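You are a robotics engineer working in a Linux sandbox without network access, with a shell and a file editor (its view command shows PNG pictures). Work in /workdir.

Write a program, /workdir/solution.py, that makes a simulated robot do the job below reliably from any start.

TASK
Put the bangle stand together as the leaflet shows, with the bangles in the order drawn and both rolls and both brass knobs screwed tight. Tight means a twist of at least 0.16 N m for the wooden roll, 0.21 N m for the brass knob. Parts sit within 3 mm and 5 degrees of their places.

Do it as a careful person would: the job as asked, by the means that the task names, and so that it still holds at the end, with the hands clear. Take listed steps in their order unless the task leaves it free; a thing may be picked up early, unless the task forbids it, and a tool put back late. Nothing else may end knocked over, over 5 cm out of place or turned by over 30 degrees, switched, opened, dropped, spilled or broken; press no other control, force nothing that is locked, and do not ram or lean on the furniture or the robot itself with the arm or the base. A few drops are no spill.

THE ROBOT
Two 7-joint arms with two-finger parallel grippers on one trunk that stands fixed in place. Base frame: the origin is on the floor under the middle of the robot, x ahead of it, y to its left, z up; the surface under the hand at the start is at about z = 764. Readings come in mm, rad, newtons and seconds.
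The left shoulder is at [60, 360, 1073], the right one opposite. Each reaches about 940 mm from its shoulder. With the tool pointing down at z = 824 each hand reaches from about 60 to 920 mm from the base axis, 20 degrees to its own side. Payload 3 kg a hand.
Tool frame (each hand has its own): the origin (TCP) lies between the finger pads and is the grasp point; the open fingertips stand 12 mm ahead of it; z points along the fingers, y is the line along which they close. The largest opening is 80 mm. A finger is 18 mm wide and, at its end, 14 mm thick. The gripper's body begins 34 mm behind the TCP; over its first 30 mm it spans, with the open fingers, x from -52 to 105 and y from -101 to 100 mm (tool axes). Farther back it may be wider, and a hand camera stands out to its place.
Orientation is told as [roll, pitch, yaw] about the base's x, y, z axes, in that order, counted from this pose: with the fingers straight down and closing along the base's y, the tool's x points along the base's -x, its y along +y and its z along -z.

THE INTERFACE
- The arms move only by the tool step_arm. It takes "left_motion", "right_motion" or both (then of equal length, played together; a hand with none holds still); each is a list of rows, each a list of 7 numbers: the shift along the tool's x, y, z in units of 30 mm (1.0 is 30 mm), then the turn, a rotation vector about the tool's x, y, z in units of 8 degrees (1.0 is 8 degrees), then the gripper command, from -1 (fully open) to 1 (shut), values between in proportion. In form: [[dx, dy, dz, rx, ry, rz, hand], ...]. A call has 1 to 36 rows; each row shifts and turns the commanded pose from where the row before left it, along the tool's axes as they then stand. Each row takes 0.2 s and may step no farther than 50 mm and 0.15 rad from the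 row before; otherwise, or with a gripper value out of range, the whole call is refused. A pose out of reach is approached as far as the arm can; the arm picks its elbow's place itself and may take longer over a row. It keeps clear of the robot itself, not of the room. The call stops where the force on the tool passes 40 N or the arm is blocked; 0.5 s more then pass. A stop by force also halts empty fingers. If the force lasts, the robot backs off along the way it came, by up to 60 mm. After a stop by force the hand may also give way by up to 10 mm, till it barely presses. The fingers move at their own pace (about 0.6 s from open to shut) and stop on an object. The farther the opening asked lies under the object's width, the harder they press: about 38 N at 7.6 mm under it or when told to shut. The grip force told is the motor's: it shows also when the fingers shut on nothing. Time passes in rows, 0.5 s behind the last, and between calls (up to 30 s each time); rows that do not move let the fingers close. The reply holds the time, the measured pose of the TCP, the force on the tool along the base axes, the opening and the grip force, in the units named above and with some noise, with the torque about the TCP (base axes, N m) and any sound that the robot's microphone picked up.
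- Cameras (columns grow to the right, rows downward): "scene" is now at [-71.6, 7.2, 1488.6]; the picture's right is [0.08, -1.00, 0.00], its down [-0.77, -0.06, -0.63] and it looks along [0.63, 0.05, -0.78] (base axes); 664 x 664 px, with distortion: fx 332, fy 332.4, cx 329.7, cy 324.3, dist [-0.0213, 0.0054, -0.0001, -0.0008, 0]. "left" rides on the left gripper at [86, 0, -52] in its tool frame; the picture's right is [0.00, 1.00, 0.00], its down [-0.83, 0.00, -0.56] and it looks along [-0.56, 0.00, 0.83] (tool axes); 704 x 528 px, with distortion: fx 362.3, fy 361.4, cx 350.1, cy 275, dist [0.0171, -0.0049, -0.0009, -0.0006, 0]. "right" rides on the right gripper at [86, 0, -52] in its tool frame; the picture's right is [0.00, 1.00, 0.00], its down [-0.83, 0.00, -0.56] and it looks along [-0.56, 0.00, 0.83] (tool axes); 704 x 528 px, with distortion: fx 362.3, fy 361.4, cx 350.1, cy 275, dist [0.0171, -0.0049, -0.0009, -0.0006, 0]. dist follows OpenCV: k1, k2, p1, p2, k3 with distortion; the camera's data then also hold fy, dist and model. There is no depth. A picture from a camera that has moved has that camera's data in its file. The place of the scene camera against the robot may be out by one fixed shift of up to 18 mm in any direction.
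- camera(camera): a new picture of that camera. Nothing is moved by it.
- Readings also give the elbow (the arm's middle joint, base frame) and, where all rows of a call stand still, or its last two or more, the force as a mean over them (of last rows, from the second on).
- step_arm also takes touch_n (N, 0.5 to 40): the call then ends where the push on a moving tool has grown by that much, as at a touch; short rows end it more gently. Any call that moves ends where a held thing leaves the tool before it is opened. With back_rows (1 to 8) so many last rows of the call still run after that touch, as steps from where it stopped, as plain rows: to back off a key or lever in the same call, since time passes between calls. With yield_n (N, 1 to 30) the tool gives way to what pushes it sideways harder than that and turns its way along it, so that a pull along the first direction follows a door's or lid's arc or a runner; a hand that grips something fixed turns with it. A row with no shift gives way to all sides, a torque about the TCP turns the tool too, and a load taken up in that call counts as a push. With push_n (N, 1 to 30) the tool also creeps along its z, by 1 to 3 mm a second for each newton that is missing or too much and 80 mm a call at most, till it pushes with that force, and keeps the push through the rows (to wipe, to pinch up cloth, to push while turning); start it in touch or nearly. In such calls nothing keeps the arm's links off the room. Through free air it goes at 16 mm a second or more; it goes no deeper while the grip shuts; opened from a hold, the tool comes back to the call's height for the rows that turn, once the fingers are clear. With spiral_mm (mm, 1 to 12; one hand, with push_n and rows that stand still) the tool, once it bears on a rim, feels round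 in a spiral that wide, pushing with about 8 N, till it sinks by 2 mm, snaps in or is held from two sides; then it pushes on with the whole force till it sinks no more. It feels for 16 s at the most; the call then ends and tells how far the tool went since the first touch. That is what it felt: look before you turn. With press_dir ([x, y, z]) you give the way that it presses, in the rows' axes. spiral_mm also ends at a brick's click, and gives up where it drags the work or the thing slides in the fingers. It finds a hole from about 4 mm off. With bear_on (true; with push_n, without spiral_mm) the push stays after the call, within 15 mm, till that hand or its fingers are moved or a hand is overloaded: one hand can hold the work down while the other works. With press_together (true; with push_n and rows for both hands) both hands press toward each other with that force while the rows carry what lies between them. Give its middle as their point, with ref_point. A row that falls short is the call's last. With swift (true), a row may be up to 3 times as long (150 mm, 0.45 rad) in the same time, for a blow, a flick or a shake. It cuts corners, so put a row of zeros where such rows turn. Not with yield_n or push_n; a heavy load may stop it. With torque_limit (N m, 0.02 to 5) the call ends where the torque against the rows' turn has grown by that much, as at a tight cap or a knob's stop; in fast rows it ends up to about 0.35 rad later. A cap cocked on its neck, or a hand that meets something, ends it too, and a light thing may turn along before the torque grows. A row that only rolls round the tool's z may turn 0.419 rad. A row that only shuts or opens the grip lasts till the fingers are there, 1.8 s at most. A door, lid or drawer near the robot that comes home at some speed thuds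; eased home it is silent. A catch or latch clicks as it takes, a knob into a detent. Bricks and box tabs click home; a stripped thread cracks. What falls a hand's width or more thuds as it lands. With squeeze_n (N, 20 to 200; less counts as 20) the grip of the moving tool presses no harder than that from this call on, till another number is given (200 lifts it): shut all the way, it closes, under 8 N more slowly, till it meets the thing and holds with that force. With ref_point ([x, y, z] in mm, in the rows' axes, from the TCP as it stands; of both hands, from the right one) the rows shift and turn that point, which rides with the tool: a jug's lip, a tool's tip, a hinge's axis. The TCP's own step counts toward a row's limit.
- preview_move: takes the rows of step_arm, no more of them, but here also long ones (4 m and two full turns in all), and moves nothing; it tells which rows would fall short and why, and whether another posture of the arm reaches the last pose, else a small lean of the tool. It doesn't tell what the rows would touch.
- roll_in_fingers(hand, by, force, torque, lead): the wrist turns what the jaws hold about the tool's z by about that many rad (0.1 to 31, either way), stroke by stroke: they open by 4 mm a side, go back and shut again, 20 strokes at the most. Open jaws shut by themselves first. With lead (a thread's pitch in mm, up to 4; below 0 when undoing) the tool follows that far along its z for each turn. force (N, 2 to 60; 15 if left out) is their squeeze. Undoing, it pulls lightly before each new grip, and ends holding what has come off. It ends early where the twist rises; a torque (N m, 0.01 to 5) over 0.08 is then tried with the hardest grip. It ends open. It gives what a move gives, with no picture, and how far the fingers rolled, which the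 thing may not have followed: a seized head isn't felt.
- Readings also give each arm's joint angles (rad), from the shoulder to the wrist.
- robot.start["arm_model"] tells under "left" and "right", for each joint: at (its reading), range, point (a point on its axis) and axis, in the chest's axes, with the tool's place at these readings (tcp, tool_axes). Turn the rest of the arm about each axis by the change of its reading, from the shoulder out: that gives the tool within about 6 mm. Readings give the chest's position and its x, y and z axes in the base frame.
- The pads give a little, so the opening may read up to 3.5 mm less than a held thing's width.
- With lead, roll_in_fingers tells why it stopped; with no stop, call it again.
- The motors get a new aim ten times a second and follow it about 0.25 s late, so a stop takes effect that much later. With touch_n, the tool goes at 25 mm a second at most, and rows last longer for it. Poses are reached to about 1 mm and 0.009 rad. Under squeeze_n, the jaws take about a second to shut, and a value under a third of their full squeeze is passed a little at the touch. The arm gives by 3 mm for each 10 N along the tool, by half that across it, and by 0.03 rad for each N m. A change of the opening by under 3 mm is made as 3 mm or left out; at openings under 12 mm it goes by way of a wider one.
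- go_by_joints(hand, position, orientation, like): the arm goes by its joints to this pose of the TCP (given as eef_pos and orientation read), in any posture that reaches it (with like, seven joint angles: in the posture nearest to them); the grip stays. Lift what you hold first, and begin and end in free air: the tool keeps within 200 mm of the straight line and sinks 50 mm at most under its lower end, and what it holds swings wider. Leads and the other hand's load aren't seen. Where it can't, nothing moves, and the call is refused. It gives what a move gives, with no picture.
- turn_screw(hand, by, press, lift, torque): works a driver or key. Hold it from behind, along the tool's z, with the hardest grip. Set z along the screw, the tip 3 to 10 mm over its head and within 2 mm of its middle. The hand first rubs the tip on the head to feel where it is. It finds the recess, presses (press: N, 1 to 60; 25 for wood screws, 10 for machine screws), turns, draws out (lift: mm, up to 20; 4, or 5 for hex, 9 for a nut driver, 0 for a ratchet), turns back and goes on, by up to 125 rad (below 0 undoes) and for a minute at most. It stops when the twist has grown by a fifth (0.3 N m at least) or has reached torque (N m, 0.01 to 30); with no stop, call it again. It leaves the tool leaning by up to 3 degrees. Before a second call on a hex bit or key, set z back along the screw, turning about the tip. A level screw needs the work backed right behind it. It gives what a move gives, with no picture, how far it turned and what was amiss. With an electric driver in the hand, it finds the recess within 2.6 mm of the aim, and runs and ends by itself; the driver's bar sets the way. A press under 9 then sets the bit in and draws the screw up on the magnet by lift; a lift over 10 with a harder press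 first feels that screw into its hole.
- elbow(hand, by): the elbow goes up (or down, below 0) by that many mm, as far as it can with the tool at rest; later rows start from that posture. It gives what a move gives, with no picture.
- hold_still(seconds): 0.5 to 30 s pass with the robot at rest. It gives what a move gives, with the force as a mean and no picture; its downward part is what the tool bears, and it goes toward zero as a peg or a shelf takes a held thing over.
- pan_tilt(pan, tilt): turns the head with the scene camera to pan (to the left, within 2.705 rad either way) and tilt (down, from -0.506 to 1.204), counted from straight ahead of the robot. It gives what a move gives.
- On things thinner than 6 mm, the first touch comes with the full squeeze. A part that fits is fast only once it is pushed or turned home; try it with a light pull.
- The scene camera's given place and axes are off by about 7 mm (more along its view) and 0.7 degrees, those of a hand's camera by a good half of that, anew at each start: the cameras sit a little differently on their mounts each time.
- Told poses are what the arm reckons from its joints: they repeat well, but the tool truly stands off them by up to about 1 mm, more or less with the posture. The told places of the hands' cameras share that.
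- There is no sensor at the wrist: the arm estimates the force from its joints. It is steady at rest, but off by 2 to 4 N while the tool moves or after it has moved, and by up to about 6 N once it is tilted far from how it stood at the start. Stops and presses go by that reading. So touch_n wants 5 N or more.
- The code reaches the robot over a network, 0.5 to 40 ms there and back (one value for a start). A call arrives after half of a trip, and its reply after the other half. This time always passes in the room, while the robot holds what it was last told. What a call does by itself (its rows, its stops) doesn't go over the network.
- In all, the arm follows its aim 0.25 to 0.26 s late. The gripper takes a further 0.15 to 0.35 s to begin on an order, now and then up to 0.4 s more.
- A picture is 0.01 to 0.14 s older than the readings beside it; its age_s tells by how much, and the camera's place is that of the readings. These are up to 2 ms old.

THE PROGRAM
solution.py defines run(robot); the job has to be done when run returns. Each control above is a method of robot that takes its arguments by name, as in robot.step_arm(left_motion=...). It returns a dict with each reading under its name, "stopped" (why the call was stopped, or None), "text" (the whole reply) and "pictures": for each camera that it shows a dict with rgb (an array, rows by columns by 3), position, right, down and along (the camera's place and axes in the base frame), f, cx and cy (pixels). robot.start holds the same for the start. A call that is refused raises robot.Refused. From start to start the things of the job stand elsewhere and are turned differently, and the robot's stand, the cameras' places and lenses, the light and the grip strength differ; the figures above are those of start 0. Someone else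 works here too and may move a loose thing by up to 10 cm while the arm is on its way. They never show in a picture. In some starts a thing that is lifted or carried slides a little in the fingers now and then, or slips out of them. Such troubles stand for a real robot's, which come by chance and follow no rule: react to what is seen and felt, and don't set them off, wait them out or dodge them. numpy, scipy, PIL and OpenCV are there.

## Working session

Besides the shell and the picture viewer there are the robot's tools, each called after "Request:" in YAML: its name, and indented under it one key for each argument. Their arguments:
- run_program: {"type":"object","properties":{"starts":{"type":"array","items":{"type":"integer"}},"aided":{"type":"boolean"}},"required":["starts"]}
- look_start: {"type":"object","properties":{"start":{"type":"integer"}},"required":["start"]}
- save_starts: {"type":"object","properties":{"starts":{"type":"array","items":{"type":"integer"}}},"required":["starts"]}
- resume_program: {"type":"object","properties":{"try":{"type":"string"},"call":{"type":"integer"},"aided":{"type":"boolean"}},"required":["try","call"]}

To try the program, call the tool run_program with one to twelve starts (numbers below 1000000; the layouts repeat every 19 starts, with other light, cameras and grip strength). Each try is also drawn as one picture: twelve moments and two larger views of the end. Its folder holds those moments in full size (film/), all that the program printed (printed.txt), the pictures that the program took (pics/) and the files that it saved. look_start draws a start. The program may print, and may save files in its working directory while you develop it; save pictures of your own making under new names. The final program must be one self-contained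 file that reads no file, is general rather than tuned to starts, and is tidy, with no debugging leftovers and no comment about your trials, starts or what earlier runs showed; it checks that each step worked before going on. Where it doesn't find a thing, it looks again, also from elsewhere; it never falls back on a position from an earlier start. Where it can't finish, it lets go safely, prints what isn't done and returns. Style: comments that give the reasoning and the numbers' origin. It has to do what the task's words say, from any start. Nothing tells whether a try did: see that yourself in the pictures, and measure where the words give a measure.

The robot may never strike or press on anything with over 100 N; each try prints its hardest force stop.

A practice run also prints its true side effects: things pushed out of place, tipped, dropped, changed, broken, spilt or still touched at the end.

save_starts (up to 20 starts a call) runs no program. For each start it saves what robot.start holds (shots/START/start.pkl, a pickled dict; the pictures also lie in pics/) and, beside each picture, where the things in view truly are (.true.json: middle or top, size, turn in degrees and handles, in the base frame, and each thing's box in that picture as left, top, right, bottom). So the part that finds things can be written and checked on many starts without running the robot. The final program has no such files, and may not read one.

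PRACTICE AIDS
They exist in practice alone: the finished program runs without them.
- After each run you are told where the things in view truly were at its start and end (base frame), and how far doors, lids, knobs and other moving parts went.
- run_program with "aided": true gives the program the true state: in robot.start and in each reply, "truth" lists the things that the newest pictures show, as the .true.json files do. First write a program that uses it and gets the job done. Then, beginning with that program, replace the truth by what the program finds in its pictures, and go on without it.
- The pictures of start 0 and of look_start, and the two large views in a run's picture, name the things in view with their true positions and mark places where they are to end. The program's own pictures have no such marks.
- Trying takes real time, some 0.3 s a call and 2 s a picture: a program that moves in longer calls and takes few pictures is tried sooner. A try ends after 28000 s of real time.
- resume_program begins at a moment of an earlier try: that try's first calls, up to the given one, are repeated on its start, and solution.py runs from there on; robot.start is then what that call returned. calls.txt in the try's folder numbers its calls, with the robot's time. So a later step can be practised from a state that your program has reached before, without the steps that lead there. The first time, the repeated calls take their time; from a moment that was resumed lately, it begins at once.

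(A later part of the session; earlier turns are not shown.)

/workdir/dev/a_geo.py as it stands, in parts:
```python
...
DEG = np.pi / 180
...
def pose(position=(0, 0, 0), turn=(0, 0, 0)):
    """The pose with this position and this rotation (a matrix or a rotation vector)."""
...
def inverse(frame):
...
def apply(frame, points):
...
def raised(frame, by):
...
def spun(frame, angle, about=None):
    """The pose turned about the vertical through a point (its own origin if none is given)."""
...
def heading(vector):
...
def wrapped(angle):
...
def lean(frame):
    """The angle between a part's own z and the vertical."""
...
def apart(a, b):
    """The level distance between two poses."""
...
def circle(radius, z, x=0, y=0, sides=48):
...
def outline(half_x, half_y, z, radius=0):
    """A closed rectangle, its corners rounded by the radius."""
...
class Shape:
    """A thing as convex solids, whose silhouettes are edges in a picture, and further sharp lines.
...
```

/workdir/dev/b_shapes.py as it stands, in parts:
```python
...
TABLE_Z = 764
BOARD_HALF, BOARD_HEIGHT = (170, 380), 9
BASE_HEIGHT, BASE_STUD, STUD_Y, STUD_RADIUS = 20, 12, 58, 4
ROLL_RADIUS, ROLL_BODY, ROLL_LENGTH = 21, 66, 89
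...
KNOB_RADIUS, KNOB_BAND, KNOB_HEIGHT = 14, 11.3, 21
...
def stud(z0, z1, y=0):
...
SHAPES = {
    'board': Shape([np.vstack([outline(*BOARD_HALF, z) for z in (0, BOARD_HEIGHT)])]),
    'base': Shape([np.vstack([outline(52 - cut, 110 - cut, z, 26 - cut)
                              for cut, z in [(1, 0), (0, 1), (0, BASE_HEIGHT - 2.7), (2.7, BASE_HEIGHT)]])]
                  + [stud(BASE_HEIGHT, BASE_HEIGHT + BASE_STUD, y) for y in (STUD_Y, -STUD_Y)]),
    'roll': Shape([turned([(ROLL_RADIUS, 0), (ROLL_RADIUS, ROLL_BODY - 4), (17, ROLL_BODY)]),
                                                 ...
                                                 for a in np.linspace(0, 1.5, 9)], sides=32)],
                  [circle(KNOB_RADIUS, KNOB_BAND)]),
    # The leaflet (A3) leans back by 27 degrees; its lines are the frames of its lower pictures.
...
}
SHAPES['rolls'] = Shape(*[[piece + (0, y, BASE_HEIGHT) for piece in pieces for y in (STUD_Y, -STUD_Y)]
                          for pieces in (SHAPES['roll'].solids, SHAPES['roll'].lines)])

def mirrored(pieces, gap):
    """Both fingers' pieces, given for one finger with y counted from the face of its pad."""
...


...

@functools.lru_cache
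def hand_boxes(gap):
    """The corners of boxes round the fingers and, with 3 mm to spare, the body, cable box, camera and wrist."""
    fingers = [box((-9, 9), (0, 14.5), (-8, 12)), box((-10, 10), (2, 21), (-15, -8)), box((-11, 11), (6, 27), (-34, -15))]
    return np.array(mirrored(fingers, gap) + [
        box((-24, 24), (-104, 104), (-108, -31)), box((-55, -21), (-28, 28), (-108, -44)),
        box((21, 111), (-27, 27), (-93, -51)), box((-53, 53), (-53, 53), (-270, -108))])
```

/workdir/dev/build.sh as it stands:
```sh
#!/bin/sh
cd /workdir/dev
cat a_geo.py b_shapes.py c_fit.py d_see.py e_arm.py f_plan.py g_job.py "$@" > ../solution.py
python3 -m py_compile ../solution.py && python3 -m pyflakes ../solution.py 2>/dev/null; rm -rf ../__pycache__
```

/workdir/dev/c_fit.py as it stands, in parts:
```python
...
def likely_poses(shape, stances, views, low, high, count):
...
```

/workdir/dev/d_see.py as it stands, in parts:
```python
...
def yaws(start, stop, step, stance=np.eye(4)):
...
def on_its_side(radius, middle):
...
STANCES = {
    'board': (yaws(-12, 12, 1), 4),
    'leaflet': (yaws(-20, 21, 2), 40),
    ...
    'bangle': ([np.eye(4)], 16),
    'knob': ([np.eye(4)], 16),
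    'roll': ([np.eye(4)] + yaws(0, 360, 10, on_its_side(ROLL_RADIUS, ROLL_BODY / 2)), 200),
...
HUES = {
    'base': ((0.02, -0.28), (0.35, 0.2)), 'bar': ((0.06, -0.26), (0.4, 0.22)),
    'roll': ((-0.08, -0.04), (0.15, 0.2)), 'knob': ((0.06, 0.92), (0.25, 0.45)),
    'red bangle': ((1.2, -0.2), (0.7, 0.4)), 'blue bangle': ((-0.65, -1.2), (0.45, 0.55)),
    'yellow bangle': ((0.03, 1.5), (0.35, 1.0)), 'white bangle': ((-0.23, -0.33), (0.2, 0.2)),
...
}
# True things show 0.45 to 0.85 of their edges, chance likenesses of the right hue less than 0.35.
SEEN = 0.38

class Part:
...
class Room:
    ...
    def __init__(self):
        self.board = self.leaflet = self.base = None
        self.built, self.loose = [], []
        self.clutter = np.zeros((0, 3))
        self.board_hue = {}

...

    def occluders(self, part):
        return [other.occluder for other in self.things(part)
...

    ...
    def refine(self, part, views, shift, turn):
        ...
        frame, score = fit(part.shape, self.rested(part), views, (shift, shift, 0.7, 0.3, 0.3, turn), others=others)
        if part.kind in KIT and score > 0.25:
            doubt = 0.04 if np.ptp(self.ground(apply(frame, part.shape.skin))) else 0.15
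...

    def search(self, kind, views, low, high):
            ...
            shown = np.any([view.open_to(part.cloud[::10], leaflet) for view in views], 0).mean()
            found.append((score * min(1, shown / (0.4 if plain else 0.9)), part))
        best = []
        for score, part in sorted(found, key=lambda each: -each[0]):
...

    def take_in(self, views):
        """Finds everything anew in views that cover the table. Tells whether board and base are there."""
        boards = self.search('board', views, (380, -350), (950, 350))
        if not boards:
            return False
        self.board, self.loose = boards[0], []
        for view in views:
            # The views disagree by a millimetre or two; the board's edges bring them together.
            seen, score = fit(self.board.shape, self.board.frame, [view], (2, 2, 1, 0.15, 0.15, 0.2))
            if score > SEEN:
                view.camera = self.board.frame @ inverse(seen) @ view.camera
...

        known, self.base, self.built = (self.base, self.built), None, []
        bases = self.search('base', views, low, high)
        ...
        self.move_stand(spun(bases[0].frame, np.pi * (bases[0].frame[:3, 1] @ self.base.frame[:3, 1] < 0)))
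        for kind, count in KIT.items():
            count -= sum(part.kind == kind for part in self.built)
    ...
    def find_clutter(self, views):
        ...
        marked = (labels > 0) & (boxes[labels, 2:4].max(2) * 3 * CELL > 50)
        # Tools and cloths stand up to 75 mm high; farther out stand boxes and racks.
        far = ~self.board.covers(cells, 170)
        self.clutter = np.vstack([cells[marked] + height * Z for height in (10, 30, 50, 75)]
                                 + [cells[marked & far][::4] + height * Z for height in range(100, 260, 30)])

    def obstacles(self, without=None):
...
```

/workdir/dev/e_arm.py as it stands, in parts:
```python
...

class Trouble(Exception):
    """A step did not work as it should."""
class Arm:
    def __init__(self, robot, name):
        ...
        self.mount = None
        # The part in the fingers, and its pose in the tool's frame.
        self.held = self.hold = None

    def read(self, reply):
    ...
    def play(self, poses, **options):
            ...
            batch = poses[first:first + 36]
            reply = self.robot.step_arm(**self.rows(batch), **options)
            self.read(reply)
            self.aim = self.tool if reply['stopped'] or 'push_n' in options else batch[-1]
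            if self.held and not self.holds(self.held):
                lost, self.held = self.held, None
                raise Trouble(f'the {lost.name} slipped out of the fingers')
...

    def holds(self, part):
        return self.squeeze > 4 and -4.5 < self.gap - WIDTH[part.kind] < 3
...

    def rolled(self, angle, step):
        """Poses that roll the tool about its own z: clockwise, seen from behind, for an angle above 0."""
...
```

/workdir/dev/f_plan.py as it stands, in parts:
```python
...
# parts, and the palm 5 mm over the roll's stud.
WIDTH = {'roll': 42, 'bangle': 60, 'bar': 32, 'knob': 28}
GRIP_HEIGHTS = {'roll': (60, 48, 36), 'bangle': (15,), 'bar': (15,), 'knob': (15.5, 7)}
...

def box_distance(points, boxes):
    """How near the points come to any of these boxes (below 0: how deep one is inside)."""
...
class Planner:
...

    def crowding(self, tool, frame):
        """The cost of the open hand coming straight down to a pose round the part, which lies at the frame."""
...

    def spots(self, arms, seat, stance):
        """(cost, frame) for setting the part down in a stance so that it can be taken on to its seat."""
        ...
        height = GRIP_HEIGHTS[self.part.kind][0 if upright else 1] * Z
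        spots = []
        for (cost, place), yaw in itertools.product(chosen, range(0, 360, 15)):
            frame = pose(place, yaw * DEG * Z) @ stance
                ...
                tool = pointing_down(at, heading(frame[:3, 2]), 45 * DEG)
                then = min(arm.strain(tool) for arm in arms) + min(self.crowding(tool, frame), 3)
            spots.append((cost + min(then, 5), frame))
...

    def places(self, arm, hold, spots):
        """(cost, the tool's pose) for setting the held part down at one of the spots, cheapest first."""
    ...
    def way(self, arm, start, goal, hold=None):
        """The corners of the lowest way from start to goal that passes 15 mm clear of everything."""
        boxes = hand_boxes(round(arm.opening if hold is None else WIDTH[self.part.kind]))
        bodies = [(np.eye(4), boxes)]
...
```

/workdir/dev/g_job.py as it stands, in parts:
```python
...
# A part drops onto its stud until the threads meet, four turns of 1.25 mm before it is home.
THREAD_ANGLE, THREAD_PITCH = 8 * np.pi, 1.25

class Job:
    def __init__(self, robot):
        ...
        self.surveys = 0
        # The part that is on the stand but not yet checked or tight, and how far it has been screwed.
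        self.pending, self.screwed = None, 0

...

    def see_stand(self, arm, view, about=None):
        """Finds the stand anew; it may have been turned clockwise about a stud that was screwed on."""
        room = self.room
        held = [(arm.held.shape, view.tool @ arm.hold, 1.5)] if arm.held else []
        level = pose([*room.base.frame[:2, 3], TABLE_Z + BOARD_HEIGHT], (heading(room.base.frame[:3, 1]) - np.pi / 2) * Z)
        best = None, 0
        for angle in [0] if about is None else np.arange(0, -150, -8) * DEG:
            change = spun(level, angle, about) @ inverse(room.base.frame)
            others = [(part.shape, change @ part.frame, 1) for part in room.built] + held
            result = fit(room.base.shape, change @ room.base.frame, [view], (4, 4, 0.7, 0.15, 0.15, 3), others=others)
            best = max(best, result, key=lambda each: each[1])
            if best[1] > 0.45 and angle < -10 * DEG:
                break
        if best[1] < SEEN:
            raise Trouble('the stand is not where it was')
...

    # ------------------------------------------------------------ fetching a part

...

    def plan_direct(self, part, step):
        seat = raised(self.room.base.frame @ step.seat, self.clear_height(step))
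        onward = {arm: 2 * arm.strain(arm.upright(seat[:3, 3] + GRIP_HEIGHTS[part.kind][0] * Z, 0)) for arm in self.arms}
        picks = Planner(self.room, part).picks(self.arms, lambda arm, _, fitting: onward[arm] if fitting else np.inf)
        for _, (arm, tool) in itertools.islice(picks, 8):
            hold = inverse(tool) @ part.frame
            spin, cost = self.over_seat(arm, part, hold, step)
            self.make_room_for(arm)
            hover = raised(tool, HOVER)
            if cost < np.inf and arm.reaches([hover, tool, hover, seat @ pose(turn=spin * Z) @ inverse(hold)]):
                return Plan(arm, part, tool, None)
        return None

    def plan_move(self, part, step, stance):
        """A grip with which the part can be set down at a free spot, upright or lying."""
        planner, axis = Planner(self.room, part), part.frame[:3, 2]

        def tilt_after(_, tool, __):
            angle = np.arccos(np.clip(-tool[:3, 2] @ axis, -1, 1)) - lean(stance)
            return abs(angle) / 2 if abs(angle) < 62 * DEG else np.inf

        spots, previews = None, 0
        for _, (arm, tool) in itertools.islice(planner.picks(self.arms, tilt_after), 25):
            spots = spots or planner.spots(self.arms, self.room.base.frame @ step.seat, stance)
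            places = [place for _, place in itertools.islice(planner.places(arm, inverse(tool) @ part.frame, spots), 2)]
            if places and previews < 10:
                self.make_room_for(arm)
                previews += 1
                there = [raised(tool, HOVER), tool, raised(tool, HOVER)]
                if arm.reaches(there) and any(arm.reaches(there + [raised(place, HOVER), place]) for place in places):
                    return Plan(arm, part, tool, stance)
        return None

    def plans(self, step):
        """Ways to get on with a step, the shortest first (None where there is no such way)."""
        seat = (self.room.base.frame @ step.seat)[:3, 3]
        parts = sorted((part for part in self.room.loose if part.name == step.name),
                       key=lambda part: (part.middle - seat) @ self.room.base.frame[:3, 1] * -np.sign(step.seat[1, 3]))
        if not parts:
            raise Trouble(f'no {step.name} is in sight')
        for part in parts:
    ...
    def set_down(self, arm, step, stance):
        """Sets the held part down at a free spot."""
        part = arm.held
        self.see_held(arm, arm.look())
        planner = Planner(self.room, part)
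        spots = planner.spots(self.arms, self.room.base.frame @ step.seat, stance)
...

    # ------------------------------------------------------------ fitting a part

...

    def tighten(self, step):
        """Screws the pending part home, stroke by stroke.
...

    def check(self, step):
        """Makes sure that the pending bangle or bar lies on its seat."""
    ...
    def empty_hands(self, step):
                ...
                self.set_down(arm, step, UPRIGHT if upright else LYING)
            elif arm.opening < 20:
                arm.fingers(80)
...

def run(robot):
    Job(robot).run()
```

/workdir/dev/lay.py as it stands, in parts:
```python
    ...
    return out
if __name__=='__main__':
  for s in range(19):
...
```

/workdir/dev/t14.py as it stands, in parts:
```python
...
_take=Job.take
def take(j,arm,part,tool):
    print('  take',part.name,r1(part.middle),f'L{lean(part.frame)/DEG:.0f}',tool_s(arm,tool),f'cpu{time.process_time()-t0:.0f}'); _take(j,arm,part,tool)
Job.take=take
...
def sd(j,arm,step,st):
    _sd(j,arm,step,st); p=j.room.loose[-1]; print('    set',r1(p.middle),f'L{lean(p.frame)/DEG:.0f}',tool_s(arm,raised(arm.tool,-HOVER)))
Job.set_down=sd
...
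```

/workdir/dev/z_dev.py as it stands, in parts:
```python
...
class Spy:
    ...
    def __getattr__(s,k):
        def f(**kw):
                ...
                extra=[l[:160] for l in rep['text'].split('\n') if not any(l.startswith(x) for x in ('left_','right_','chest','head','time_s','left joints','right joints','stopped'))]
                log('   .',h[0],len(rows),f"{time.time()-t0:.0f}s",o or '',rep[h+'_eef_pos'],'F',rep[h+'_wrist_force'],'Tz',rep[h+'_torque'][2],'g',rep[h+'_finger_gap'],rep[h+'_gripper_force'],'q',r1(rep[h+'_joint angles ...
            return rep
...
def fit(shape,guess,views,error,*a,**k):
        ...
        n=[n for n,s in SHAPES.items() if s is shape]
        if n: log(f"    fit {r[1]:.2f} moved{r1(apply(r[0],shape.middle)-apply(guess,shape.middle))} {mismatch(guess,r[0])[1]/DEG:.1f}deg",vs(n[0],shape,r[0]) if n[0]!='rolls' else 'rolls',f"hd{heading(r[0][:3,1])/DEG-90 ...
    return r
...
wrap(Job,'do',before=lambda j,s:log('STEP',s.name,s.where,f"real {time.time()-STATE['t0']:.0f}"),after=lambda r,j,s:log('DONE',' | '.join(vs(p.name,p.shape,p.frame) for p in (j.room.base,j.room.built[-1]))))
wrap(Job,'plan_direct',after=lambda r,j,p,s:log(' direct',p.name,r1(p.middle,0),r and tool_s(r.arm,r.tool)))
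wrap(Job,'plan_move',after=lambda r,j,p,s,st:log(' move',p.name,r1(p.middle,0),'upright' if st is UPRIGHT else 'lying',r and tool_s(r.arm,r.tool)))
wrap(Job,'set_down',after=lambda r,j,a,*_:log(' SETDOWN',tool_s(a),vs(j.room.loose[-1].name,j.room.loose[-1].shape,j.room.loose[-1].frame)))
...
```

```bash
cd /workdir/dev; mkdir -p old1 && cp [a-g]_*.py z_dev.py old1/ && python3 - <<'EOF'
def sub(f,*pairs):
    s=open(f).read()
    for a,b in zip(pairs[::2],pairs[1::2]):
        assert s.count(a)==1,(f,a,s.count(a))
        s=s.replace(a,b)
    open(f,'w').write(s)
open('ed.py','w').write('''def sub(f,*pairs):
    s=open(f).read()
    for a,b in zip(pairs[::2],pairs[1::2]):
        assert s.count(a)==1,(f,a,s.count(a))
        s=s.replace(a,b)
    open(f,'w').write(s)
def cut(f,a,b,new):
    s=open(f).read(); assert s.count(a)==1,(f,a,s.count(a)); i=s.index(a); j=s.index(b,i+1) if b else len(s)
    open(f,'w').write(s[:i]+new+s[j:])
''')
from ed import *
sub('b_shapes.py',
"""    'board': Shape([np.vstack([outline(*BOARD_HALF, z) for z in (0, BOARD_HEIGHT)])]),
""","""    # The board's short edges count three times, as its grain looks much like the long ones.
    'board': Shape([np.vstack([outline(*BOARD_HALF, z) for z in (0, BOARD_HEIGHT)])],
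                   [outline(*BOARD_HALF, BOARD_HEIGHT)[i:i + 2] for i in (0, 2, 0, 2)]),
""")
cut('b_shapes.py',"SHAPES['rolls'] =","def mirrored",'''

@functools.lru_cache
def stand_shape(rolls, with_base=True):
    """So many rolls on their seats, the left one first, with or without the base."""
    roll, seats = SHAPES['roll'], [(0, y, BASE_HEIGHT) for y in (STUD_Y, -STUD_Y)][:rolls]
    return Shape(SHAPES['base'].solids * with_base + [solid + seat for solid in roll.solids for seat in seats],
                 [line + seat for line in roll.lines for seat in seats])


''')
sub('d_see.py',
"""    'board': (yaws(-12, 12, 1), 4),""","""    'board': (yaws(-12, 12, 1), 10),""",
"""    'knob': ([np.eye(4)], 16),""","""    'knob': ([np.eye(4), pose(KNOB_HEIGHT * Z, np.pi * Y)] + yaws(0, 360, 30, on_its_side(KNOB_RADIUS, KNOB_HEIGHT / 2)), 60),""",
"""    'base': ((0.02, -0.28), (0.35, 0.2)), 'bar': ((0.06, -0.26), (0.4, 0.22)),
    'roll': ((-0.08, -0.04), (0.15, 0.2)), 'knob': ((0.06, 0.92), (0.25, 0.45)),
""","""    'bar': ((0.06, -0.26), (0.4, 0.22)), 'roll': ((-0.08, -0.04), (0.15, 0.2)), 'knob': ((0.06, 0.92), (0.25, 0.45)),
""",
"""        self.built, self.loose = [], []
""","""        # The last part on the stand is pending as long as it is not yet checked or tight.
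        self.built, self.loose, self.pending = [], [], None
""",
"""    def occluders(self, part):""","""    def fit_stand(self, guess, views, shift, others=()):
        \"\"\"Fits the base, level on the board, together with its finished rolls. Gives the pose and the score.\"\"\"
        rolls = [part for part in self.built if part.kind == 'roll' and part is not self.pending]
        # The base looks the same after half a turn; it has not been turned that far.
        turn = wrapped(2 * heading(guess[:3, 0]) - 2 * heading(self.base.frame[:3, 0])) / 2 + heading(self.base.frame[:3, 0])
        guess = pose([*guess[:2, 3], TABLE_Z + BOARD_HEIGHT], turn * Z)
        change = guess @ inverse(self.base.frame)
        others = [*others, *[(part.shape, change @ part.frame, 1) for part in self.built if part not in rolls]]
        frame, score = fit(stand_shape(len(rolls)), guess, views, (shift, shift, 0.7, 0.15, 0.15, shift), others=others)
        if len(rolls) == 2 and score > SEEN:
            # The rolls are what further parts go on, so they have the last word.
            finer, share = fit(stand_shape(2, False), frame, views, (1, 1, 0.5, 0.1, 0.1, 0.5), others=others)
            frame = finer if share > SEEN else frame
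        return frame, score

    def occluders(self, part):""",
"""        if part.kind in KIT and score > 0.25:""","""        if score > 0.25:""")
cut('d_see.py',"    def take_in(self, views):","        for view in views:",'''    def take_in(self, views):
        """Finds everything anew in views that cover the table. Tells whether board and base are there."""
        self.loose = []
        if self.board:
            frame, score = fit(self.board.shape, self.board.frame, views, (3, 3, 0.7, 0.1, 0.1, 0.5))
            self.board = Part('board', frame) if score > SEEN else None
        self.board = self.board or next(iter(self.search('board', views, (380, -350), (950, 350))), None)
        if not self.board:
            return False
''')
cut('d_see.py',"        known, self.base, self.built = ","        for kind, count in KIT",'''        self.base = self.base or Part('base', self.board.frame)
        stances, count = STANCES['base']
        guesses = likely_poses(self.base.shape, stances, views, centre - BOARD_HALF, centre + BOARD_HALF, count)
        frame, score = max((self.fit_stand(guess, views, 4) for guess in [self.base.frame, *guesses]),
                           key=lambda result: result[1])
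        if score < SEEN:
            return False
        self.move_stand(frame)
''')
sub('d_see.py',"""        # Tools and cloths stand up to 75 mm high; farther out stand boxes and racks.
        far = ~self.board.covers(cells, 170)
        self.clutter = np.vstack([cells[marked] + height * Z for height in (10, 30, 50, 75)]
                                 + [cells[marked & far][::4] + height * Z for height in range(100, 260, 30)])
""","""        # Tools and cloths stand about 60 mm high; farther out stand boxes and racks.
        far = ~self.board.covers(cells, np.array([320, 170, 0]))
        self.clutter = np.vstack([cells[marked] + height * Z for height in (10, 27, 44, 60)]
                                 + [cells[marked & far][::4] + height * Z for height in range(90, 260, 30)])
""")

# ---- arm
sub('e_arm.py',
"""        # The part in the fingers, and its pose in the tool's frame.
        self.held = self.hold = None
""","""        # The part in the fingers, its pose in the tool's frame, and the grip that took it.
        self.held = self.hold = self.taken = None
""",
"""            reply = self.robot.step_arm(**self.rows(batch), **options)
""","""            try:
                reply = self.robot.step_arm(**self.rows(batch), **options)
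            except self.robot.Refused as refusal:
                raise Trouble(f'a move was refused ({refusal})')
""",
"if self.held and not self.holds(self.held):","if self.held and not self.holds(self.taken.width):")
cut('e_arm.py',"    def holds(self, part):","    def rolled",'''    def holds(self, width):
        return self.squeeze > 4 and -4.5 < self.gap - width < 3

    def grip(self, width):
        """Closes the fingers with their full force; tells whether they have a thing of that width."""
        self.fingers(width - 12)
        if not self.holds(width):
            self.play([self.aim] * 3)
        return self.holds(width)

    def release(self, width):
        self.held = None
        self.fingers(opening_for(width))

''')
sub('e_arm.py',"class Trouble(Exception):",'''def opening_for(width):
    return min(80, width + 11)


class Trouble(Exception):''')

# ---- planner
cut('f_plan.py',"WIDTH = {","def box_distance",'''WIDTH = {'roll': 42, 'bangle': 59, 'bar': 32, 'knob': 28}
GRIP_HEIGHTS = {'roll': (60, 48, 36), 'bangle': (15,), 'bar': (15,), 'knob': (15.5, 7)}
HOVER = 80

# The tool's pose, the part's pose in the closed hand, the opening before, the width held, and
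# whether the part can be put on the stand in this grip.
Grip = collections.namedtuple('Grip', 'tool hold opening width fitting')
# The stance is that in which the part is to be set down; it is None for going on to the stand.
Plan = collections.namedtuple('Plan', 'arm part grip stance')


''')
cut('f_plan.py',"    def crowding(self","    def spots",'''    def crowding(self, tool, opening, frame=None):
        """The cost of the open hand coming straight down to a pose, round the part if that lies at a frame."""
        boxes, others, least = hand_boxes(opening), self.near(tool, 300), 25
        if self.headroom(tool, boxes) < 2:
            return np.inf
        for rise in (0, 12, 28, 50, HOVER):
            back = inverse(raised(tool, rise))
            least = min(least, box_distance(apply(back, others), boxes))
            if least < 1 or frame is not None and box_distance(apply(back @ frame, self.part.shape.skin), boxes) < 0.5:
                return np.inf
        return ramp(-least, -15, -3)

    def plain_grips(self):
        """(cost, the tool's pose, the width, whether it is the fitting grip) with the part between the pads."""
        kind, frame = self.part.kind, self.part.frame
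        axis = frame[:3, 2]
        lying = abs(axis[2]) < 0.7
        if kind == 'bar':
            anchors = [(y, spin) for y in (0, -30, 30, -60, 60) for spin in (90, 270)]
        else:
            # The spins are counted so that two of them close the fingers level round a lying part.
            level = heading(np.cross(Z, axis) @ frame[:3, :3]) / DEG if lying else 0
            anchors = [(0, level + spin) for spin in range(0, 360, 15)]
        for (y, spin), pitch, height in itertools.product(anchors, range(-165, 181, 15), GRIP_HEIGHTS[kind]):
            # The nearer the middle a part is taken, the less it swings in the fingers.
            off_middle = abs(y) / 100 + lying * abs(height - self.part.shape.middle[2] + 3) / 60
            yield (off_middle, frame @ pointing_down((0, y, height), spin * DEG, pitch * DEG), WIDTH[kind],
                   (y, pitch, height) == (0, 0, GRIP_HEIGHTS[kind][0]) and not lying)
        if kind == 'roll' and lying:
            # A roll can also be taken by its two ends, the fingertips stopping 2 mm short of its stud.
            for half, pitch in itertools.product((0, np.pi), range(-60, 61, 15)):
                tool = pointing_down(self.part.middle, heading(axis) + np.pi / 2 + half, pitch * DEG)
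                yield 2, tool @ pose(-(14 + STUD_RADIUS) * Z), ROLL_BODY, False

    def grips(self):
        """(cost, Grip) for all ways to take the part that keep the fingertips off the ground."""
        for cost, tool, width, fitting in self.plain_grips():
            tilt, sideways = np.arccos(np.clip(-tool[2, 2], -1, 1)), abs(tool[2, 1])
            if tilt > (62 if self.part.kind in ('roll', 'knob') else 35) * DEG or sideways > 0.35:
                continue
            opening = opening_for(width)
            lift = max(0, 2.5 - self.headroom(tool, hand_boxes(opening)[:2]))
            if lift < 5:
                cost, tool = cost + lift / 4 + 3 * sideways + tilt / 2, raised(tool, lift)
                hold = inverse(tool) @ self.part.frame
                yield cost, Grip(tool, hold, opening, width, fitting)
                # A hand that stands aside with its fingers wide open draws the part out of a tight place.
                for aside in (opening - 80, 80 - opening) if opening < 60 else ():
                    yield cost + 1.5, Grip(tool @ pose(aside / 2 * Y), hold, 80, width, fitting)

    def picks(self, arms, extra):
        """(cost, (arm, grip)) for the grips that fit, cheapest first; extra(arm, grip) adds to the cost."""
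        options = []
        for (cost, grip), arm in itertools.product(self.grips(), arms):
            total, hover = cost + extra(arm, grip), raised(grip.tool, HOVER)
            if total < np.inf:
                distance, angle = mismatch(arm.tool, hover)
                way = min(distance, 100) / 400 + angle / 12
                options.append((total + way + max(arm.strain(grip.tool), arm.strain(hover)), (arm, grip)))
        return cheapest(options, lambda option: self.crowding(option[1].tool, option[1].opening, self.part.frame))

''')
sub('f_plan.py',"min(self.crowding(tool, frame), 3)","min(self.crowding(tool, opening), 3)",
"        spots = []\n","        opening, spots = opening_for(WIDTH[self.part.kind]), []\n")
cut('f_plan.py',"    def places(self","    def way",'''    def places(self, arm, hold, width, spots):
        """(cost, the tool's pose) for setting the held part down at one of the spots, cheapest first."""
        # A round part is the same at any spin, so it is laid down with the side up that the hand is on.
        back = inverse(hold @ pose(turn=heading(hold[2, :3]) * Z * (self.part.kind != 'bar')))
        tools = [(cost, frame @ back) for cost, frame in spots]
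        options = [(cost + max(arm.strain(tool), arm.strain(raised(tool, HOVER))), tool)
                   for cost, tool in tools if tool[2, 2] < -0.4]
        return cheapest(options, lambda tool: self.crowding(tool, opening_for(width)))

''')
sub('f_plan.py',"hand_boxes(round(arm.opening if hold is None else WIDTH[self.part.kind]))","hand_boxes(arm.opening if hold is None else arm.taken.width)")

# ---- job
s=open('g_job.py').read().replace('self.pending','self.room.pending').replace('self.room.pending, self.screwed = None, 0','self.screwed = 0')
s=s.replace("# The part that is on the stand but not yet checked or tight, and how far it has been screwed.","# How far the pending part has been screwed.")
open('g_job.py','w').write(s)
cut('g_job.py',"    def see_stand(self","    # ------------------------------------------------------------ fetching",'''    def see_stand(self, arm, view, about=None):
        """Finds the stand anew; it may have been turned clockwise about a stud that was screwed on."""
        held = [(arm.held.shape, view.tool @ arm.hold, 1.5)] if arm.held else []
        best = None, 0
        for angle in [0] if about is None else np.arange(0, -90, -6) * DEG:
            result = self.room.fit_stand(spun(self.room.base.frame, angle, about), [view], 3.5, held)
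            best = max(best, result, key=lambda each: each[1])
            if best[1] > 0.5 and angle < 0:
                break
        if best[1] < SEEN:
            raise Trouble('the stand is not where it was')
        self.room.move_stand(best[0])

''')
cut('g_job.py',"    def plan_direct(self","    # ------------------------------------------------------------ fitting",'''    def plan_direct(self, part, step):
        """A grip in which the part can go straight on to its seat."""
        seat = raised(self.room.base.frame @ step.seat, self.clear_height(step))
        onward = {arm: 2 * arm.strain(arm.upright(seat[:3, 3] + GRIP_HEIGHTS[part.kind][0] * Z, 0)) for arm in self.arms}
        picks = Planner(self.room, part).picks(self.arms, lambda arm, grip: onward[arm] if grip.fitting else np.inf)
        for _, (arm, grip) in itertools.islice(picks, 8):
            spin, cost = self.over_seat(arm, part, grip.hold, step)
            self.make_room_for(arm)
            hover = raised(grip.tool, HOVER)
            if cost < np.inf and arm.reaches([hover, grip.tool, hover, seat @ pose(turn=spin * Z) @ inverse(grip.hold)]):
                return Plan(arm, part, grip, None)
        return None

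    def plan_move(self, part, step, stance):
        """A grip in which the part can be set down at a free spot, upright or lying."""
        planner = Planner(self.room, part)

        def tilt_after(_, grip):
            angle = abs(np.pi - lean(grip.hold) - lean(stance))
            return angle / 2 if angle < 62 * DEG else np.inf

        spots, previews = None, 0
        for _, (arm, grip) in itertools.islice(planner.picks(self.arms, tilt_after), 25):
            spots = spots or planner.spots(self.arms, self.room.base.frame @ step.seat, stance)
            places = [place for _, place in itertools.islice(planner.places(arm, grip.hold, grip.width, spots), 2)]
            if places and previews < 10:
                self.make_room_for(arm)
                previews += 1
                there = [raised(grip.tool, HOVER), grip.tool, raised(grip.tool, HOVER)]
                if arm.reaches(there) and any(arm.reaches(there + [raised(place, HOVER), place]) for place in places):
                    return Plan(arm, part, grip, stance)
        return None

    def plans(self, step, begun):
        """Ways to get on with a step, the shortest first (None where there is no such way)."""
        base = self.room.base.frame
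        parts = sorted((part for part in self.room.loose if part.name == step.name),
                       key=lambda part: (part not in begun, part.middle @ base[:3, 1] * -np.sign(step.seat[1, 3])))
        if not parts:
            raise Trouble(f'no {step.name} is in sight')
        for part in parts:
            yield self.plan_direct(part, step)
            yield self.plan_move(part, step, UPRIGHT)
            if lean(part.frame) > 1:
                yield self.plan_move(part, step, LYING)
        # No finger fits beside the part: its neighbours have to go first.
        distances = {other: np.linalg.norm(other.middle - parts[0].middle) for other in self.room.loose}
        for other in sorted(distances, key=distances.get)[1:]:
            if distances[other] < 130 and other not in begun:
                yield self.plan_move(other, step, LYING if 1 < lean(other.frame) < 2 else UPRIGHT)

    def fetch(self, step):
        """Gets the step's part straight into a hand that reaches its seat, by way of free spots if need be."""
        inspected, begun = None, []
        for _ in range(14):
            plan = next(filter(None, self.plans(step, begun)), None)
            if not plan:
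                raise Trouble(f'no grip fits the {step.name}')
            arm, part, grip, stance = plan
            known = part is inspected and apart(arm.tool, grip.tool) < 40
            if arm.opening != grip.opening:
                arm.fingers(grip.opening)
            self.travel(arm, raised(grip.tool, HOVER))
            if not known:
                self.inspect(arm, part)
                inspected = part
                continue
            self.take(arm, part, grip)
            if stance is None:
                return arm
            self.set_down(arm, step, stance)
            inspected, begun = None, begun + [part]
        raise Trouble(f'the {step.name} does not get nearer to its seat')

    def take(self, arm, part, grip):
        left = arm.lower(HOVER)
        if 0 < left < 3:
            arm.go(raised(arm.tool, 1.5))
        if left >= 3 or not arm.grip(grip.width):
            arm.fingers(grip.opening)
            arm.go(raised(grip.tool, HOVER))
            raise Trouble(f'the fingers did not get the {part.name}')
        self.room.loose.remove(part)
        arm.held, arm.hold, arm.taken = part, grip.hold, grip
        arm.go(raised(grip.tool, 35))

    def set_down(self, arm, step, stance):
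        """Sets the held part down at a free spot or, if there is none, where it came from."""
        part, width = arm.held, arm.taken.width
        self.see_held(arm, arm.look())
        planner = Planner(self.room, part)
        spots = planner.spots(self.arms, self.room.base.frame @ step.seat, stance)
        places = (tool for _, tool in itertools.islice(planner.places(arm, arm.hold, width, spots), 12))
        tool = next((tool for tool in places if arm.reaches([raised(tool, HOVER), tool])), arm.taken.tool)
        before = arm.hold
        self.travel(arm, raised(tool, 30))
        if self.see_held(arm, arm.look()) and mismatch(before, arm.hold)[1] < 25 * DEG:
            tool = tool @ before @ inverse(arm.hold)
            arm.go(raised(tool, 30))
        if arm.lower(34) > 12:
            arm.go(raised(tool, 40))
            raise Trouble(f'something is in the way of the {part.name}')
        part.frame = arm.tool @ arm.hold
        part.frame = self.room.rested(part)
        arm.release(width)
        self.room.loose.append(part)
        arm.go(raised(arm.tool, HOVER))

''')
cut('g_job.py',"    def tighten(self","    def check(self",'''    def stroke(self, arm, kind):
        """Turns the gripped part as far as the wrist goes, slowly near the thread's end, and opens the fingers.

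        The hand presses the stand onto the board, where friction holds it up to about 0.55 N m.
        Beyond that the whole stand turns along, so the thread cannot be stripped.
        Gives the twist that the part took at its stop, or 0 if it has not come to that.
        """
        start, stop = arm.split(arm.tool)[2], None
        fast = min(start + STROKE, THREAD_ANGLE[kind] - 0.6 - self.screwed)
        if fast > 0.1:
            stop = arm.play(arm.rolled(fast, 0.41), push_n=15, torque_limit=0.3)
        while not stop and arm.split(arm.tool)[2] + STROKE > 0.3:
            stop = arm.play(arm.rolled(min(arm.split(arm.tool)[2] + STROKE, 1.4), 0.04), push_n=18, torque_limit=0.3)
        for _ in range(5 if stop else 0):
            arm.play(arm.rolled(0.04, 1) * 4, push_n=20)
            if arm.torque > TIGHT[kind] + 2.5 * TWIST_DOUBT:
                break
        twist = arm.torque
        self.screwed += start - arm.split(arm.tool)[2]
        arm.release(WIDTH[kind])
        if not stop:
            return 0
        # The torque reading drifts as the arm moves, so its zero is taken in the same pose.
        arm.play([arm.aim] * 4)
        return twist - arm.torque

    def tighten(self, step):
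        """Screws the pending part home, stroke by stroke, looking at it before each new grip."""
        part, twist = self.room.pending, 0
        width, grip_height = WIDTH[part.kind], GRIP_HEIGHTS[part.kind][0] + 0.5
        arm = self.arm_for(part.frame[:3, 3] + grip_height * Z)
        if apart(arm.tool, part.frame) > 8:
            arm.fingers(opening_for(width))
            self.travel(arm, arm.upright(part.frame[:3, 3] + (grip_height + 50) * Z, STROKE))
        for _ in range(16):
            tight, roll = twist >= TIGHT[part.kind] + TWIST_DOUBT, arm.split(arm.tool)[2]
            arm.go(arm.upright([*arm.tool[:2, 3], max(arm.tool[2, 3], part.frame[2, 3] + grip_height + 10)], roll))
            if not tight and roll < STROKE - 0.3:
                arm.play(arm.rolled(roll - STROKE, 0.41))
            place = self.see_on_stand(arm, step)
            if tight:
                if place[2, 3] > 2.5:
                    raise Trouble(f'the {part.name} is stuck above its seat')
                print(f'The {step.where} {part.name} took a twist of {twist:.2f} N m.')
                return
            arm.go(arm.upright(part.frame[:3, 3] + (grip_height - min(place[2, 3], 0)) * Z, arm.split(arm.tool)[2]))
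            if not arm.grip(width):
                arm.release(width)
                raise Trouble(f'the fingers did not get the {part.name} on its stud')
            twist = self.stroke(arm, part.kind)
        raise Trouble(f'the {part.name} does not get tight')

''')
sub('g_job.py',"THREAD_ANGLE, THREAD_PITCH = 8 * np.pi, 1.25","THREAD_ANGLE = {'roll': 8 * np.pi, 'knob': 8 * np.pi}",
"""        part = arm.held
        arm.release(part)
""","""        part = arm.held
        arm.release(arm.taken.width)
""","            elif arm.opening < 20:","            elif arm.squeeze > 4:")

# ---- dev
sub('z_dev.py',"tool_s(r.arm,r.tool)))\nwrap(Job,'plan_move'","tool_s(r.arm,r.grip.tool)))\nwrap(Job,'plan_move'","r and tool_s(r.arm,r.tool)))","r and tool_s(r.arm,r.grip.tool),r and r.grip[2:4]))",
"""        if n: log(""","""        n=n or ['base']*any(shape is stand_shape(i) for i in range(3)) or ['rolls']*(shape is stand_shape(2,False))
        if n: shape=SHAPES.get(n[0],shape); log(""",
"def run(robot):\n    j=STATE['job']=Job(Spy(robot))\n","""def resume(j):
    d,n,k=open('/workdir/dev/resume.txt').read().split(); r=j.room
    for i in range(1,int(n)+1):
        e=pickle.load(open(f'/workdir/runs/{d}/v{i:03}.pkl','rb')); j.arms[e['hand']=='right'].mount=inverse(e['tool'])@e['camera']
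    r.board_hue,r.clutter=e['hue'],e['clutter']; r.board,r.leaflet,r.base=[Part(x,e[x]) for x in('board','leaflet','base')]
    for l in('built','loose'):
        for kk,nn,f in e[l]:
            p=Part(kk,f); p.name=nn; getattr(r,l).append(p)
    for a in j.arms: a.opening=round(a.gap)
    st=steps_of_leaflet(); globals()['steps_of_leaflet']=lambda:st[int(k):]
    for p,s in zip(r.built,st): p.frame=r.base.frame@s.seat
def run(robot):
    j=STATE['job']=Job(Spy(robot))
    if robot.start['time_s']>1: resume(j)
""")
sub('t14.py',"def take(j,arm,part,tool):","def take(j,arm,part,tool):\n    grip,tool=tool,tool.tool","_take(j,arm,part,tool)","_take(j,arm,part,grip)","tool_s(arm,tool),f'cpu","tool_s(arm,tool),grip[2:4],f'cpu")
EOF
./build.sh z_dev.py; cat > t15.py <<'EOF'
from rv import *
import re
def surveys(d):
    looks=[]
    for l in open(f'/workdir/runs/{d}/log.txt'):
        m=re.search(r' look (\d+)',l)
        if m: looks.append(int(m[1]))
        if ' SURVEY ' in l: yield looks[-4:]
def rep(room,V):
    TT=[t for v in V for t in v.truth or []]; o=[]
    for p in [room.board]+room.things():
        c=apply(p.frame,[96.5,0,0] if p.kind=='leaflet' else p.shape.middle)
        e=min([np.linalg.norm(c[:2]-t['centre'][:2]) for t in TT if t['name'].endswith(p.name)]+[99])
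        o.append(f"{p.name[:4]} {getattr(p,'score',0):.2f}/{e:.0f}"[:].replace('0.','.')+(f"L{lean(p.frame)/DEG:.0f}" if lean(p.frame)>.05 else ''))
    return ' '.join(o)
if __name__=='__main__':
  _f=Room.fit_stand
  for d in sys.argv[2:]:
    for i,ns in enumerate(list(surveys(d))[:int(sys.argv[1])]):
        V=[vload(d,n) for n in ns]; room=roomof(V[-1]); S=[]; t0=time.time()
        if i and '98' in d: room.base=None
        def f(*a): r=_f(*a); S.append(r[1]); return r
        Room.fit_stand=f
        ok=room.take_in(V); print(d[-3:],ns[0],ok,f'{time.time()-t0:.0f}s',np.sort(S)[::-1][:4].round(2),rep(room,V),flush=True)
        if i==0: pickle.dump(dict(board=room.board.frame,leaflet=room.leaflet.frame,base=room.base.frame,loose=[(p.kind,p.name,p.frame) for p in room.loose],clutter=room.clutter,hue=room.board_hue),open(f'/workdir/runs/{d}/room.pk','wb'))
EOF
export OMP_NUM_THREADS=1 OPENBLAS_NUM_THREADS=1; (python3 t15.py 4 010_start98 010_start96 > /tmp/a.txt 2>&1 &  python3 t15.py 3 010_start97 010_start95 > /tmp/b.txt 2>&1; wait); cat /tmp/a.txt /tmp/b.txt
```

```text
t98 1 True 33s [0.51 0.31 0.28 0.27] boar .78/2 leaf .60/1 base .00/2 bar .74/2 yell .69/3 purp .69/1 red  .68/2 whit .67/3 blue .66/1 gree .59/4 knob .75/2 knob .75/1 roll .58/2L90 roll .50/2
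t98 9 True 27s [0.59 0.35 0.35 0.3 ] boar .00/2 leaf .59/1 base .00/1 bar .69/1 purp .71/1 gree .71/3 whit .70/3 blue .70/1 red  .68/1 yell .61/2 knob .68/3 knob .57/2L176 roll .58/1L90 roll .57/1
t98 13 True 24s [0.59 0.27 0.25 0.24] boar .00/2 leaf .58/2 base .00/2 bar .77/2 yell .73/2 whit .70/3 purp .70/1 blue .65/1 red  .65/2 gree .62/5 knob .71/1 knob .64/2 roll .55/1 roll .49/1L90
t98 17 True 24s [0.56 0.27 0.27 0.26] boar .00/2 leaf .58/1 base .00/2 bar .75/1 red  .71/2 blue .71/1 purp .70/1 whit .69/3L5 yell .62/2 gree .59/4 knob .76/1 knob .66/2 roll .56/1L90 roll .55/1
t96 1 True 32s [0.58 0.36 0.33 0.32] boar .82/0 leaf .58/1 base .00/1 bar .78/1 gree .78/1 red  .68/1 whit .67/1L3 yell .65/1 blue .65/1 purp .63/0 knob .74/1 knob .55/1L175 roll .55/1L90 roll .53/1L90
t97 1 True 34s [0.41 0.28 0.26 0.26] boar .66/0 leaf .59/1 base .00/1 bar .65/1 red  .68/1 purp .66/1 blue .66/1 whit .65/1L12 gree .62/2 yell .59/1 knob .69/0 knob .65/0 roll .46/1L90 roll .40/1L90
t97 33 True 16s [0.6  0.6  0.22 0.18] boar .00/0 leaf .63/2 base .00/1 roll .00/2 roll .00/2 bar .65/1 gree .70/1 purp .69/2 blue .68/1 red  .67/1 whit .57/0L5 yell .56/2 knob .66/1 knob .56/3L180
t97 37 True 19s [0.51 0.51 0.18 0.17] boar .00/1 leaf .60/1 base .00/0 roll .00/1 roll .00/1 bar .64/0 yell .70/2 purp .65/2 gree .63/3 whit .62/1L12 blue .61/1 red  .57/0 knob .60/1L176 knob .56/1
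t95 1 True 28s [0.5  0.33 0.29 0.29] boar .79/2 leaf .60/2 base .00/2 bar .71/3 gree .70/2 blue .66/2 whit .66/3L11 yell .64/2 purp .63/2 red  .58/2 knob .59/2 knob .56/2L174 roll .48/2L90 roll .44/3L90
t95 22 True 25s [0.61 0.61 0.28 0.21] boar .00/2 leaf .59/2 base .00/2 roll .00/3 bar .80/3 gree .69/3 whit .67/4 purp .65/1 blue .65/2 red  .63/2 yell .58/3 knob .60/6L180 knob .53/6L180 roll .42/3L90
t95 26 True 29s [0.61 0.61 0.2  0.19] boar .00/2 leaf .59/2 base .00/2 roll .00/2 bar .73/2 yell .68/2 red  .68/2 purp .66/1 whit .63/3L11 gree .62/2 blue .62/2 knob .59/4L180 knob .51/3L174 roll .55/3L90
```

```bash
cd /workdir/dev; python3 - <<'EOF'
from ed import *
sub('b_shapes.py',"[circle(KNOB_RADIUS, KNOB_BAND)]),","[circle(KNOB_RADIUS, KNOB_BAND), circle(KNOB_RADIUS, 0), circle(4.5, 0)]),")
sub('d_see.py',
"""    'knob': ([np.eye(4), pose(KNOB_HEIGHT * Z, np.pi * Y)] + yaws(0, 360, 30, on_its_side(KNOB_RADIUS, KNOB_HEIGHT / 2)), 60),""",
"""    'knob': ([np.eye(4)] + yaws(0, 360, 30, on_its_side(KNOB_RADIUS, KNOB_HEIGHT / 2)), 60),""",
"""    'bar': ((0.06, -0.26), (0.4, 0.22)), 'roll': ((-0.08, -0.04), (0.15, 0.2)), 'knob': ((0.06, 0.92), (0.25, 0.45)),
""","""    'base': ((0.02, -0.28), (0.35, 0.2)), 'bar': ((0.06, -0.26), (0.4, 0.22)),
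    'roll': ((-0.08, -0.04), (0.15, 0.2)), 'knob': ((0.06, 0.92), (0.25, 0.45)),
""",
"""        frame, score = max((self.fit_stand(guess, views, 4) for guess in [self.base.frame, *guesses]),
                           key=lambda result: result[1])
""","""        fits = [self.fit_stand(guess, views, 4) for guess in [self.base.frame, *guesses]]
        frame, score = max(((frame, score * (self.name_by_hue(Part('base', frame), views) > 0.3)) for frame, score in fits),
                           key=lambda result: result[1])
""",
"""        if score > 0.25:
""","""        if part.kind == 'knob':
            # A knob that has fallen may lie on its dome.
            over = frame @ pose(KNOB_HEIGHT * Z, np.pi * Y)
            over, better = fit(part.shape, over, views, (shift, shift, 0.7, 0.3, 0.3, turn), others=others)
            if better > score + 0.12 * np.sign(frame[2, 2].round()):
                part.frame, frame, score = over, over, better
        if score > 0.25:
""",
"""# True things show 0.45 to 0.85 of their edges, chance likenesses of the right hue less than 0.35.
SEEN = 0.38""","""# True things show 0.4 to 0.85 of their edges, chance likenesses of the right hue a third at most.
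SEEN = 0.34""",
"""            found.append((score * min(1, shown / (0.4 if plain else 0.9)), part))
""","""            unusual = kind == 'knob' and lean(part.frame) > 1
            found.append((score * min(1, shown / (0.4 if plain else 0.9)) - 0.12 * unusual, part))
""")
EOF
./build.sh z_dev.py
export OMP_NUM_THREADS=1 OPENBLAS_NUM_THREADS=1; (python3 t15.py 3 010_start98 010_start96 > /tmp/a.txt 2>&1 &  python3 t15.py 2 010_start97 010_start95 > /tmp/b.txt 2>&1; wait); cat /tmp/a.txt /tmp/b.txt | sed -E 's/(yell|purp|red |whit|blue|gree|leaf|boar) [.0-9/]*//g; s/ +/ /g';  (python3 t14.py 0 3 > /tmp/a.txt 2>&1 &  python3 t14.py 3 8 > /tmp/b.txt 2>&1; wait); cat /tmp/a.txt /tmp/b.txt | sed 's/\.0\b//g; s/, /,/g' | cut -c1-110 | grep -v -e bangle -e knob | awk '/runs/{n++} n<=4 || /runs|Try|calls/'
```

```text
t98 1 True 28s [0.51 0.31 0.28 0.27] base .00/2 bar .74/2 knob .75/1 knob .73/2 roll .58/2L90 roll .50/2
t98 9 True 24s [0.59 0.35 0.35 0.3 ] base .00/1 bar .69/1 knob .70/1 knob .65/2 roll .58/1L90 roll .57/1
t98 13 True 25s [0.59 0.27 0.25 0.24] base .00/2 bar .77/2 knob .73/1 knob .65/2 roll .55/1 roll .49/1L90
t96 1 True 28s [0.58 0.36 0.33 0.32] base .00/1 bar .78/1 L3 knob .72/1 knob .67/1 roll .55/1L90 roll .53/1L90
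t97 1 True 28s [0.41 0.28 0.26 0.26] base .00/1 bar .65/1 L12 knob .67/1 knob .62/1 roll .46/1L90 roll .40/1L90
t97 33 True 15s [0.6 0.6 0.22 0.18] base .00/1 roll .00/2 roll .00/2 bar .65/1 L5 knob .66/1 knob .65/1
t95 1 True 28s [0.5 0.33 0.29 0.29] base .00/2 bar .71/3 L11 knob .66/2 knob .64/2 roll .48/2L90 roll .44/3L90
t95 22 True 23s [0.61 0.61 0.28 0.21] base .00/2 roll .00/3 bar .80/3 knob .68/2 knob .64/3 roll .42/3L90
/workdir/runs/009_start100
  take roll [825,169,794] L90 l[818,156,794] sw[39,-22] roll-0.1 st0.4 (53,42) cpu4
    set [465,172,797] L0 l[465,172,808] sw[-45,-0] roll-1.2 st0.2
  take roll [465,172,797] L0 l[465,172,824] sw[0,0] roll-0.4 st0 (53,42) cpu5
  take roll [930,-126,784] L90 r[920,-138,793] sw[46,-39] roll-2.6 st2 (77,66) cpu10
    set [454,-44,785] L90 r[454,-44,799] sw[-0,0] roll0.6 st0
  take roll [454,-44,785] L90 r[467,-36,785] sw[-23,39] roll-0.8 st0 (53,42) cpu13
    set [544,-98,806] L0 r[544,-98,817] sw[43,12] roll1.5 st0.1
  take roll [544,-98,806] L0 r[544,-98,833] sw[-0,-0] roll0.6 st0 (53,42) cpu15
  take bar [783,14,778] L0 l[783,14,789] sw[-15,-0] roll-0.6 st0.6 (43,32) cpu20
    set [544,-158,779] L0 l[544,-158,786] sw[-15,0] roll-0.2 st0
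  take bar [544,-158,779] L0 l[544,-158,788] sw[0,0] roll0 st0 (43,32) cpu21
calls 211 rows 1292 cpu 23
/workdir/runs/009_start101
  take roll [765,34,793] L90 l[768,32,793] sw[-0,-0] roll0.5 st0.6 (53,42) cpu4
    set [495,196,794] L90 l[495,193,790] sw[-0,-0] roll-0.4 st0
  take roll [495,196,794] L90 l[495,181,794] sw[45,-0] roll0.5 st0 (53,42) cpu8
    set [720,80,806] L0 l[720,80,817] sw[-45,-0] roll-1.3 st0
  take roll [720,80,806] L0 l[720,80,833] sw[0,-0] roll-0.4 st0 (53,42) cpu10
  take roll [698,-15,792] L90 r[697,-13,792] sw[-0,-0] roll0.7 st0 (53,42) cpu15
    set [722,-142,794] L90 r[722,-139,790] sw[0,0] roll0.7 st0
  take roll [722,-142,794] L90 r[719,-127,794] sw[-43,-12] roll-0.2 st0 (53,42) cpu19
    set [734,-40,806] L0 r[734,-40,817] sw[45,0] roll1.2 st0
  take roll [734,-40,806] L0 r[734,-40,833] sw[0,0] roll0.3 st0.1 (53,42) cpu20
  take bar [785,204,778] L0 l[767,206,788] sw[0,-0] roll-0.7 st0 (80,32) cpu24
calls 205 rows 1228 cpu 26
/workdir/runs/009_start103
  take roll [798,113,793] L90 l[799,110,793] sw[-13,-8] roll-0.1 st0.1 (53,42) cpu4
    set [594,95,794] L90 l[594,92,790] sw[-15,0] roll-0.6 st0
  take roll [594,95,794] L90 l[594,80,794] sw[45,-0] roll0.5 st0 (53,42) cpu8
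    set [595,-231,806] L0 l[595,-231,817] sw[-45,-0] roll-0.6 st0.1
  take roll [595,-231,806] L0 r[595,-231,833] sw[-0,-0] roll-1 st0 (53,42) cpu9
  take roll [867,-212,794] L90 r[859,-215,809] sw[10,-28] roll-0.5 st0 (77,66) cpu15
    set [607,-280,794] L90 r[607,-280,808] sw[0,0] roll-0.7 st0
  take roll [607,-280,794] L90 r[611,-295,794] sw[43,12] roll-1.3 st0 (53,42) cpu18
    set [715,-381,806] L0 r[715,-381,817] sw[39,-22] roll1.1 st0
  take roll [715,-381,806] L0 r[715,-381,833] sw[0,-0] roll0.3 st0 (53,42) cpu19
    set [595,-216,780] L0 l[595,-216,784] sw[0,0] roll-0.2 st0.8
  take bar [865,-83,778] L0 r[850,-141,789] sw[14,-4] roll0.5 st1 (43,32) cpu27
    set [595,-261,779] L0 r[595,-321,786] sw[15,0] roll1 st0
  take bar [595,-261,779] L0 r[595,-261,788] sw[-0,0] roll0.6 st0 (43,32) cpu27
calls 227 rows 1390 cpu 30
/workdir/runs/009_start110
  take roll [624,99,794] L90 l[639,100,794] sw[-3,30] roll-2.2 st0.5 (53,42) cpu4
    set [684,106,806] L0 l[684,106,817] sw[52,-30] roll0.3 st0
  take roll [684,106,806] L0 l[684,106,833] sw[-0,0] roll-0.9 st0 (53,42) cpu5
Trying again,as no grip fits the roll.
trouble
calls 27 rows 203 cpu 5
/workdir/runs/009_start95
calls 194 rows 1177 cpu 24
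/workdir/runs/009_start96
calls 182 rows 1147 cpu 15
/workdir/runs/009_start97
calls 181 rows 1188 cpu 15
/workdir/runs/009_start98
calls 185 rows 1116 cpu 19
```

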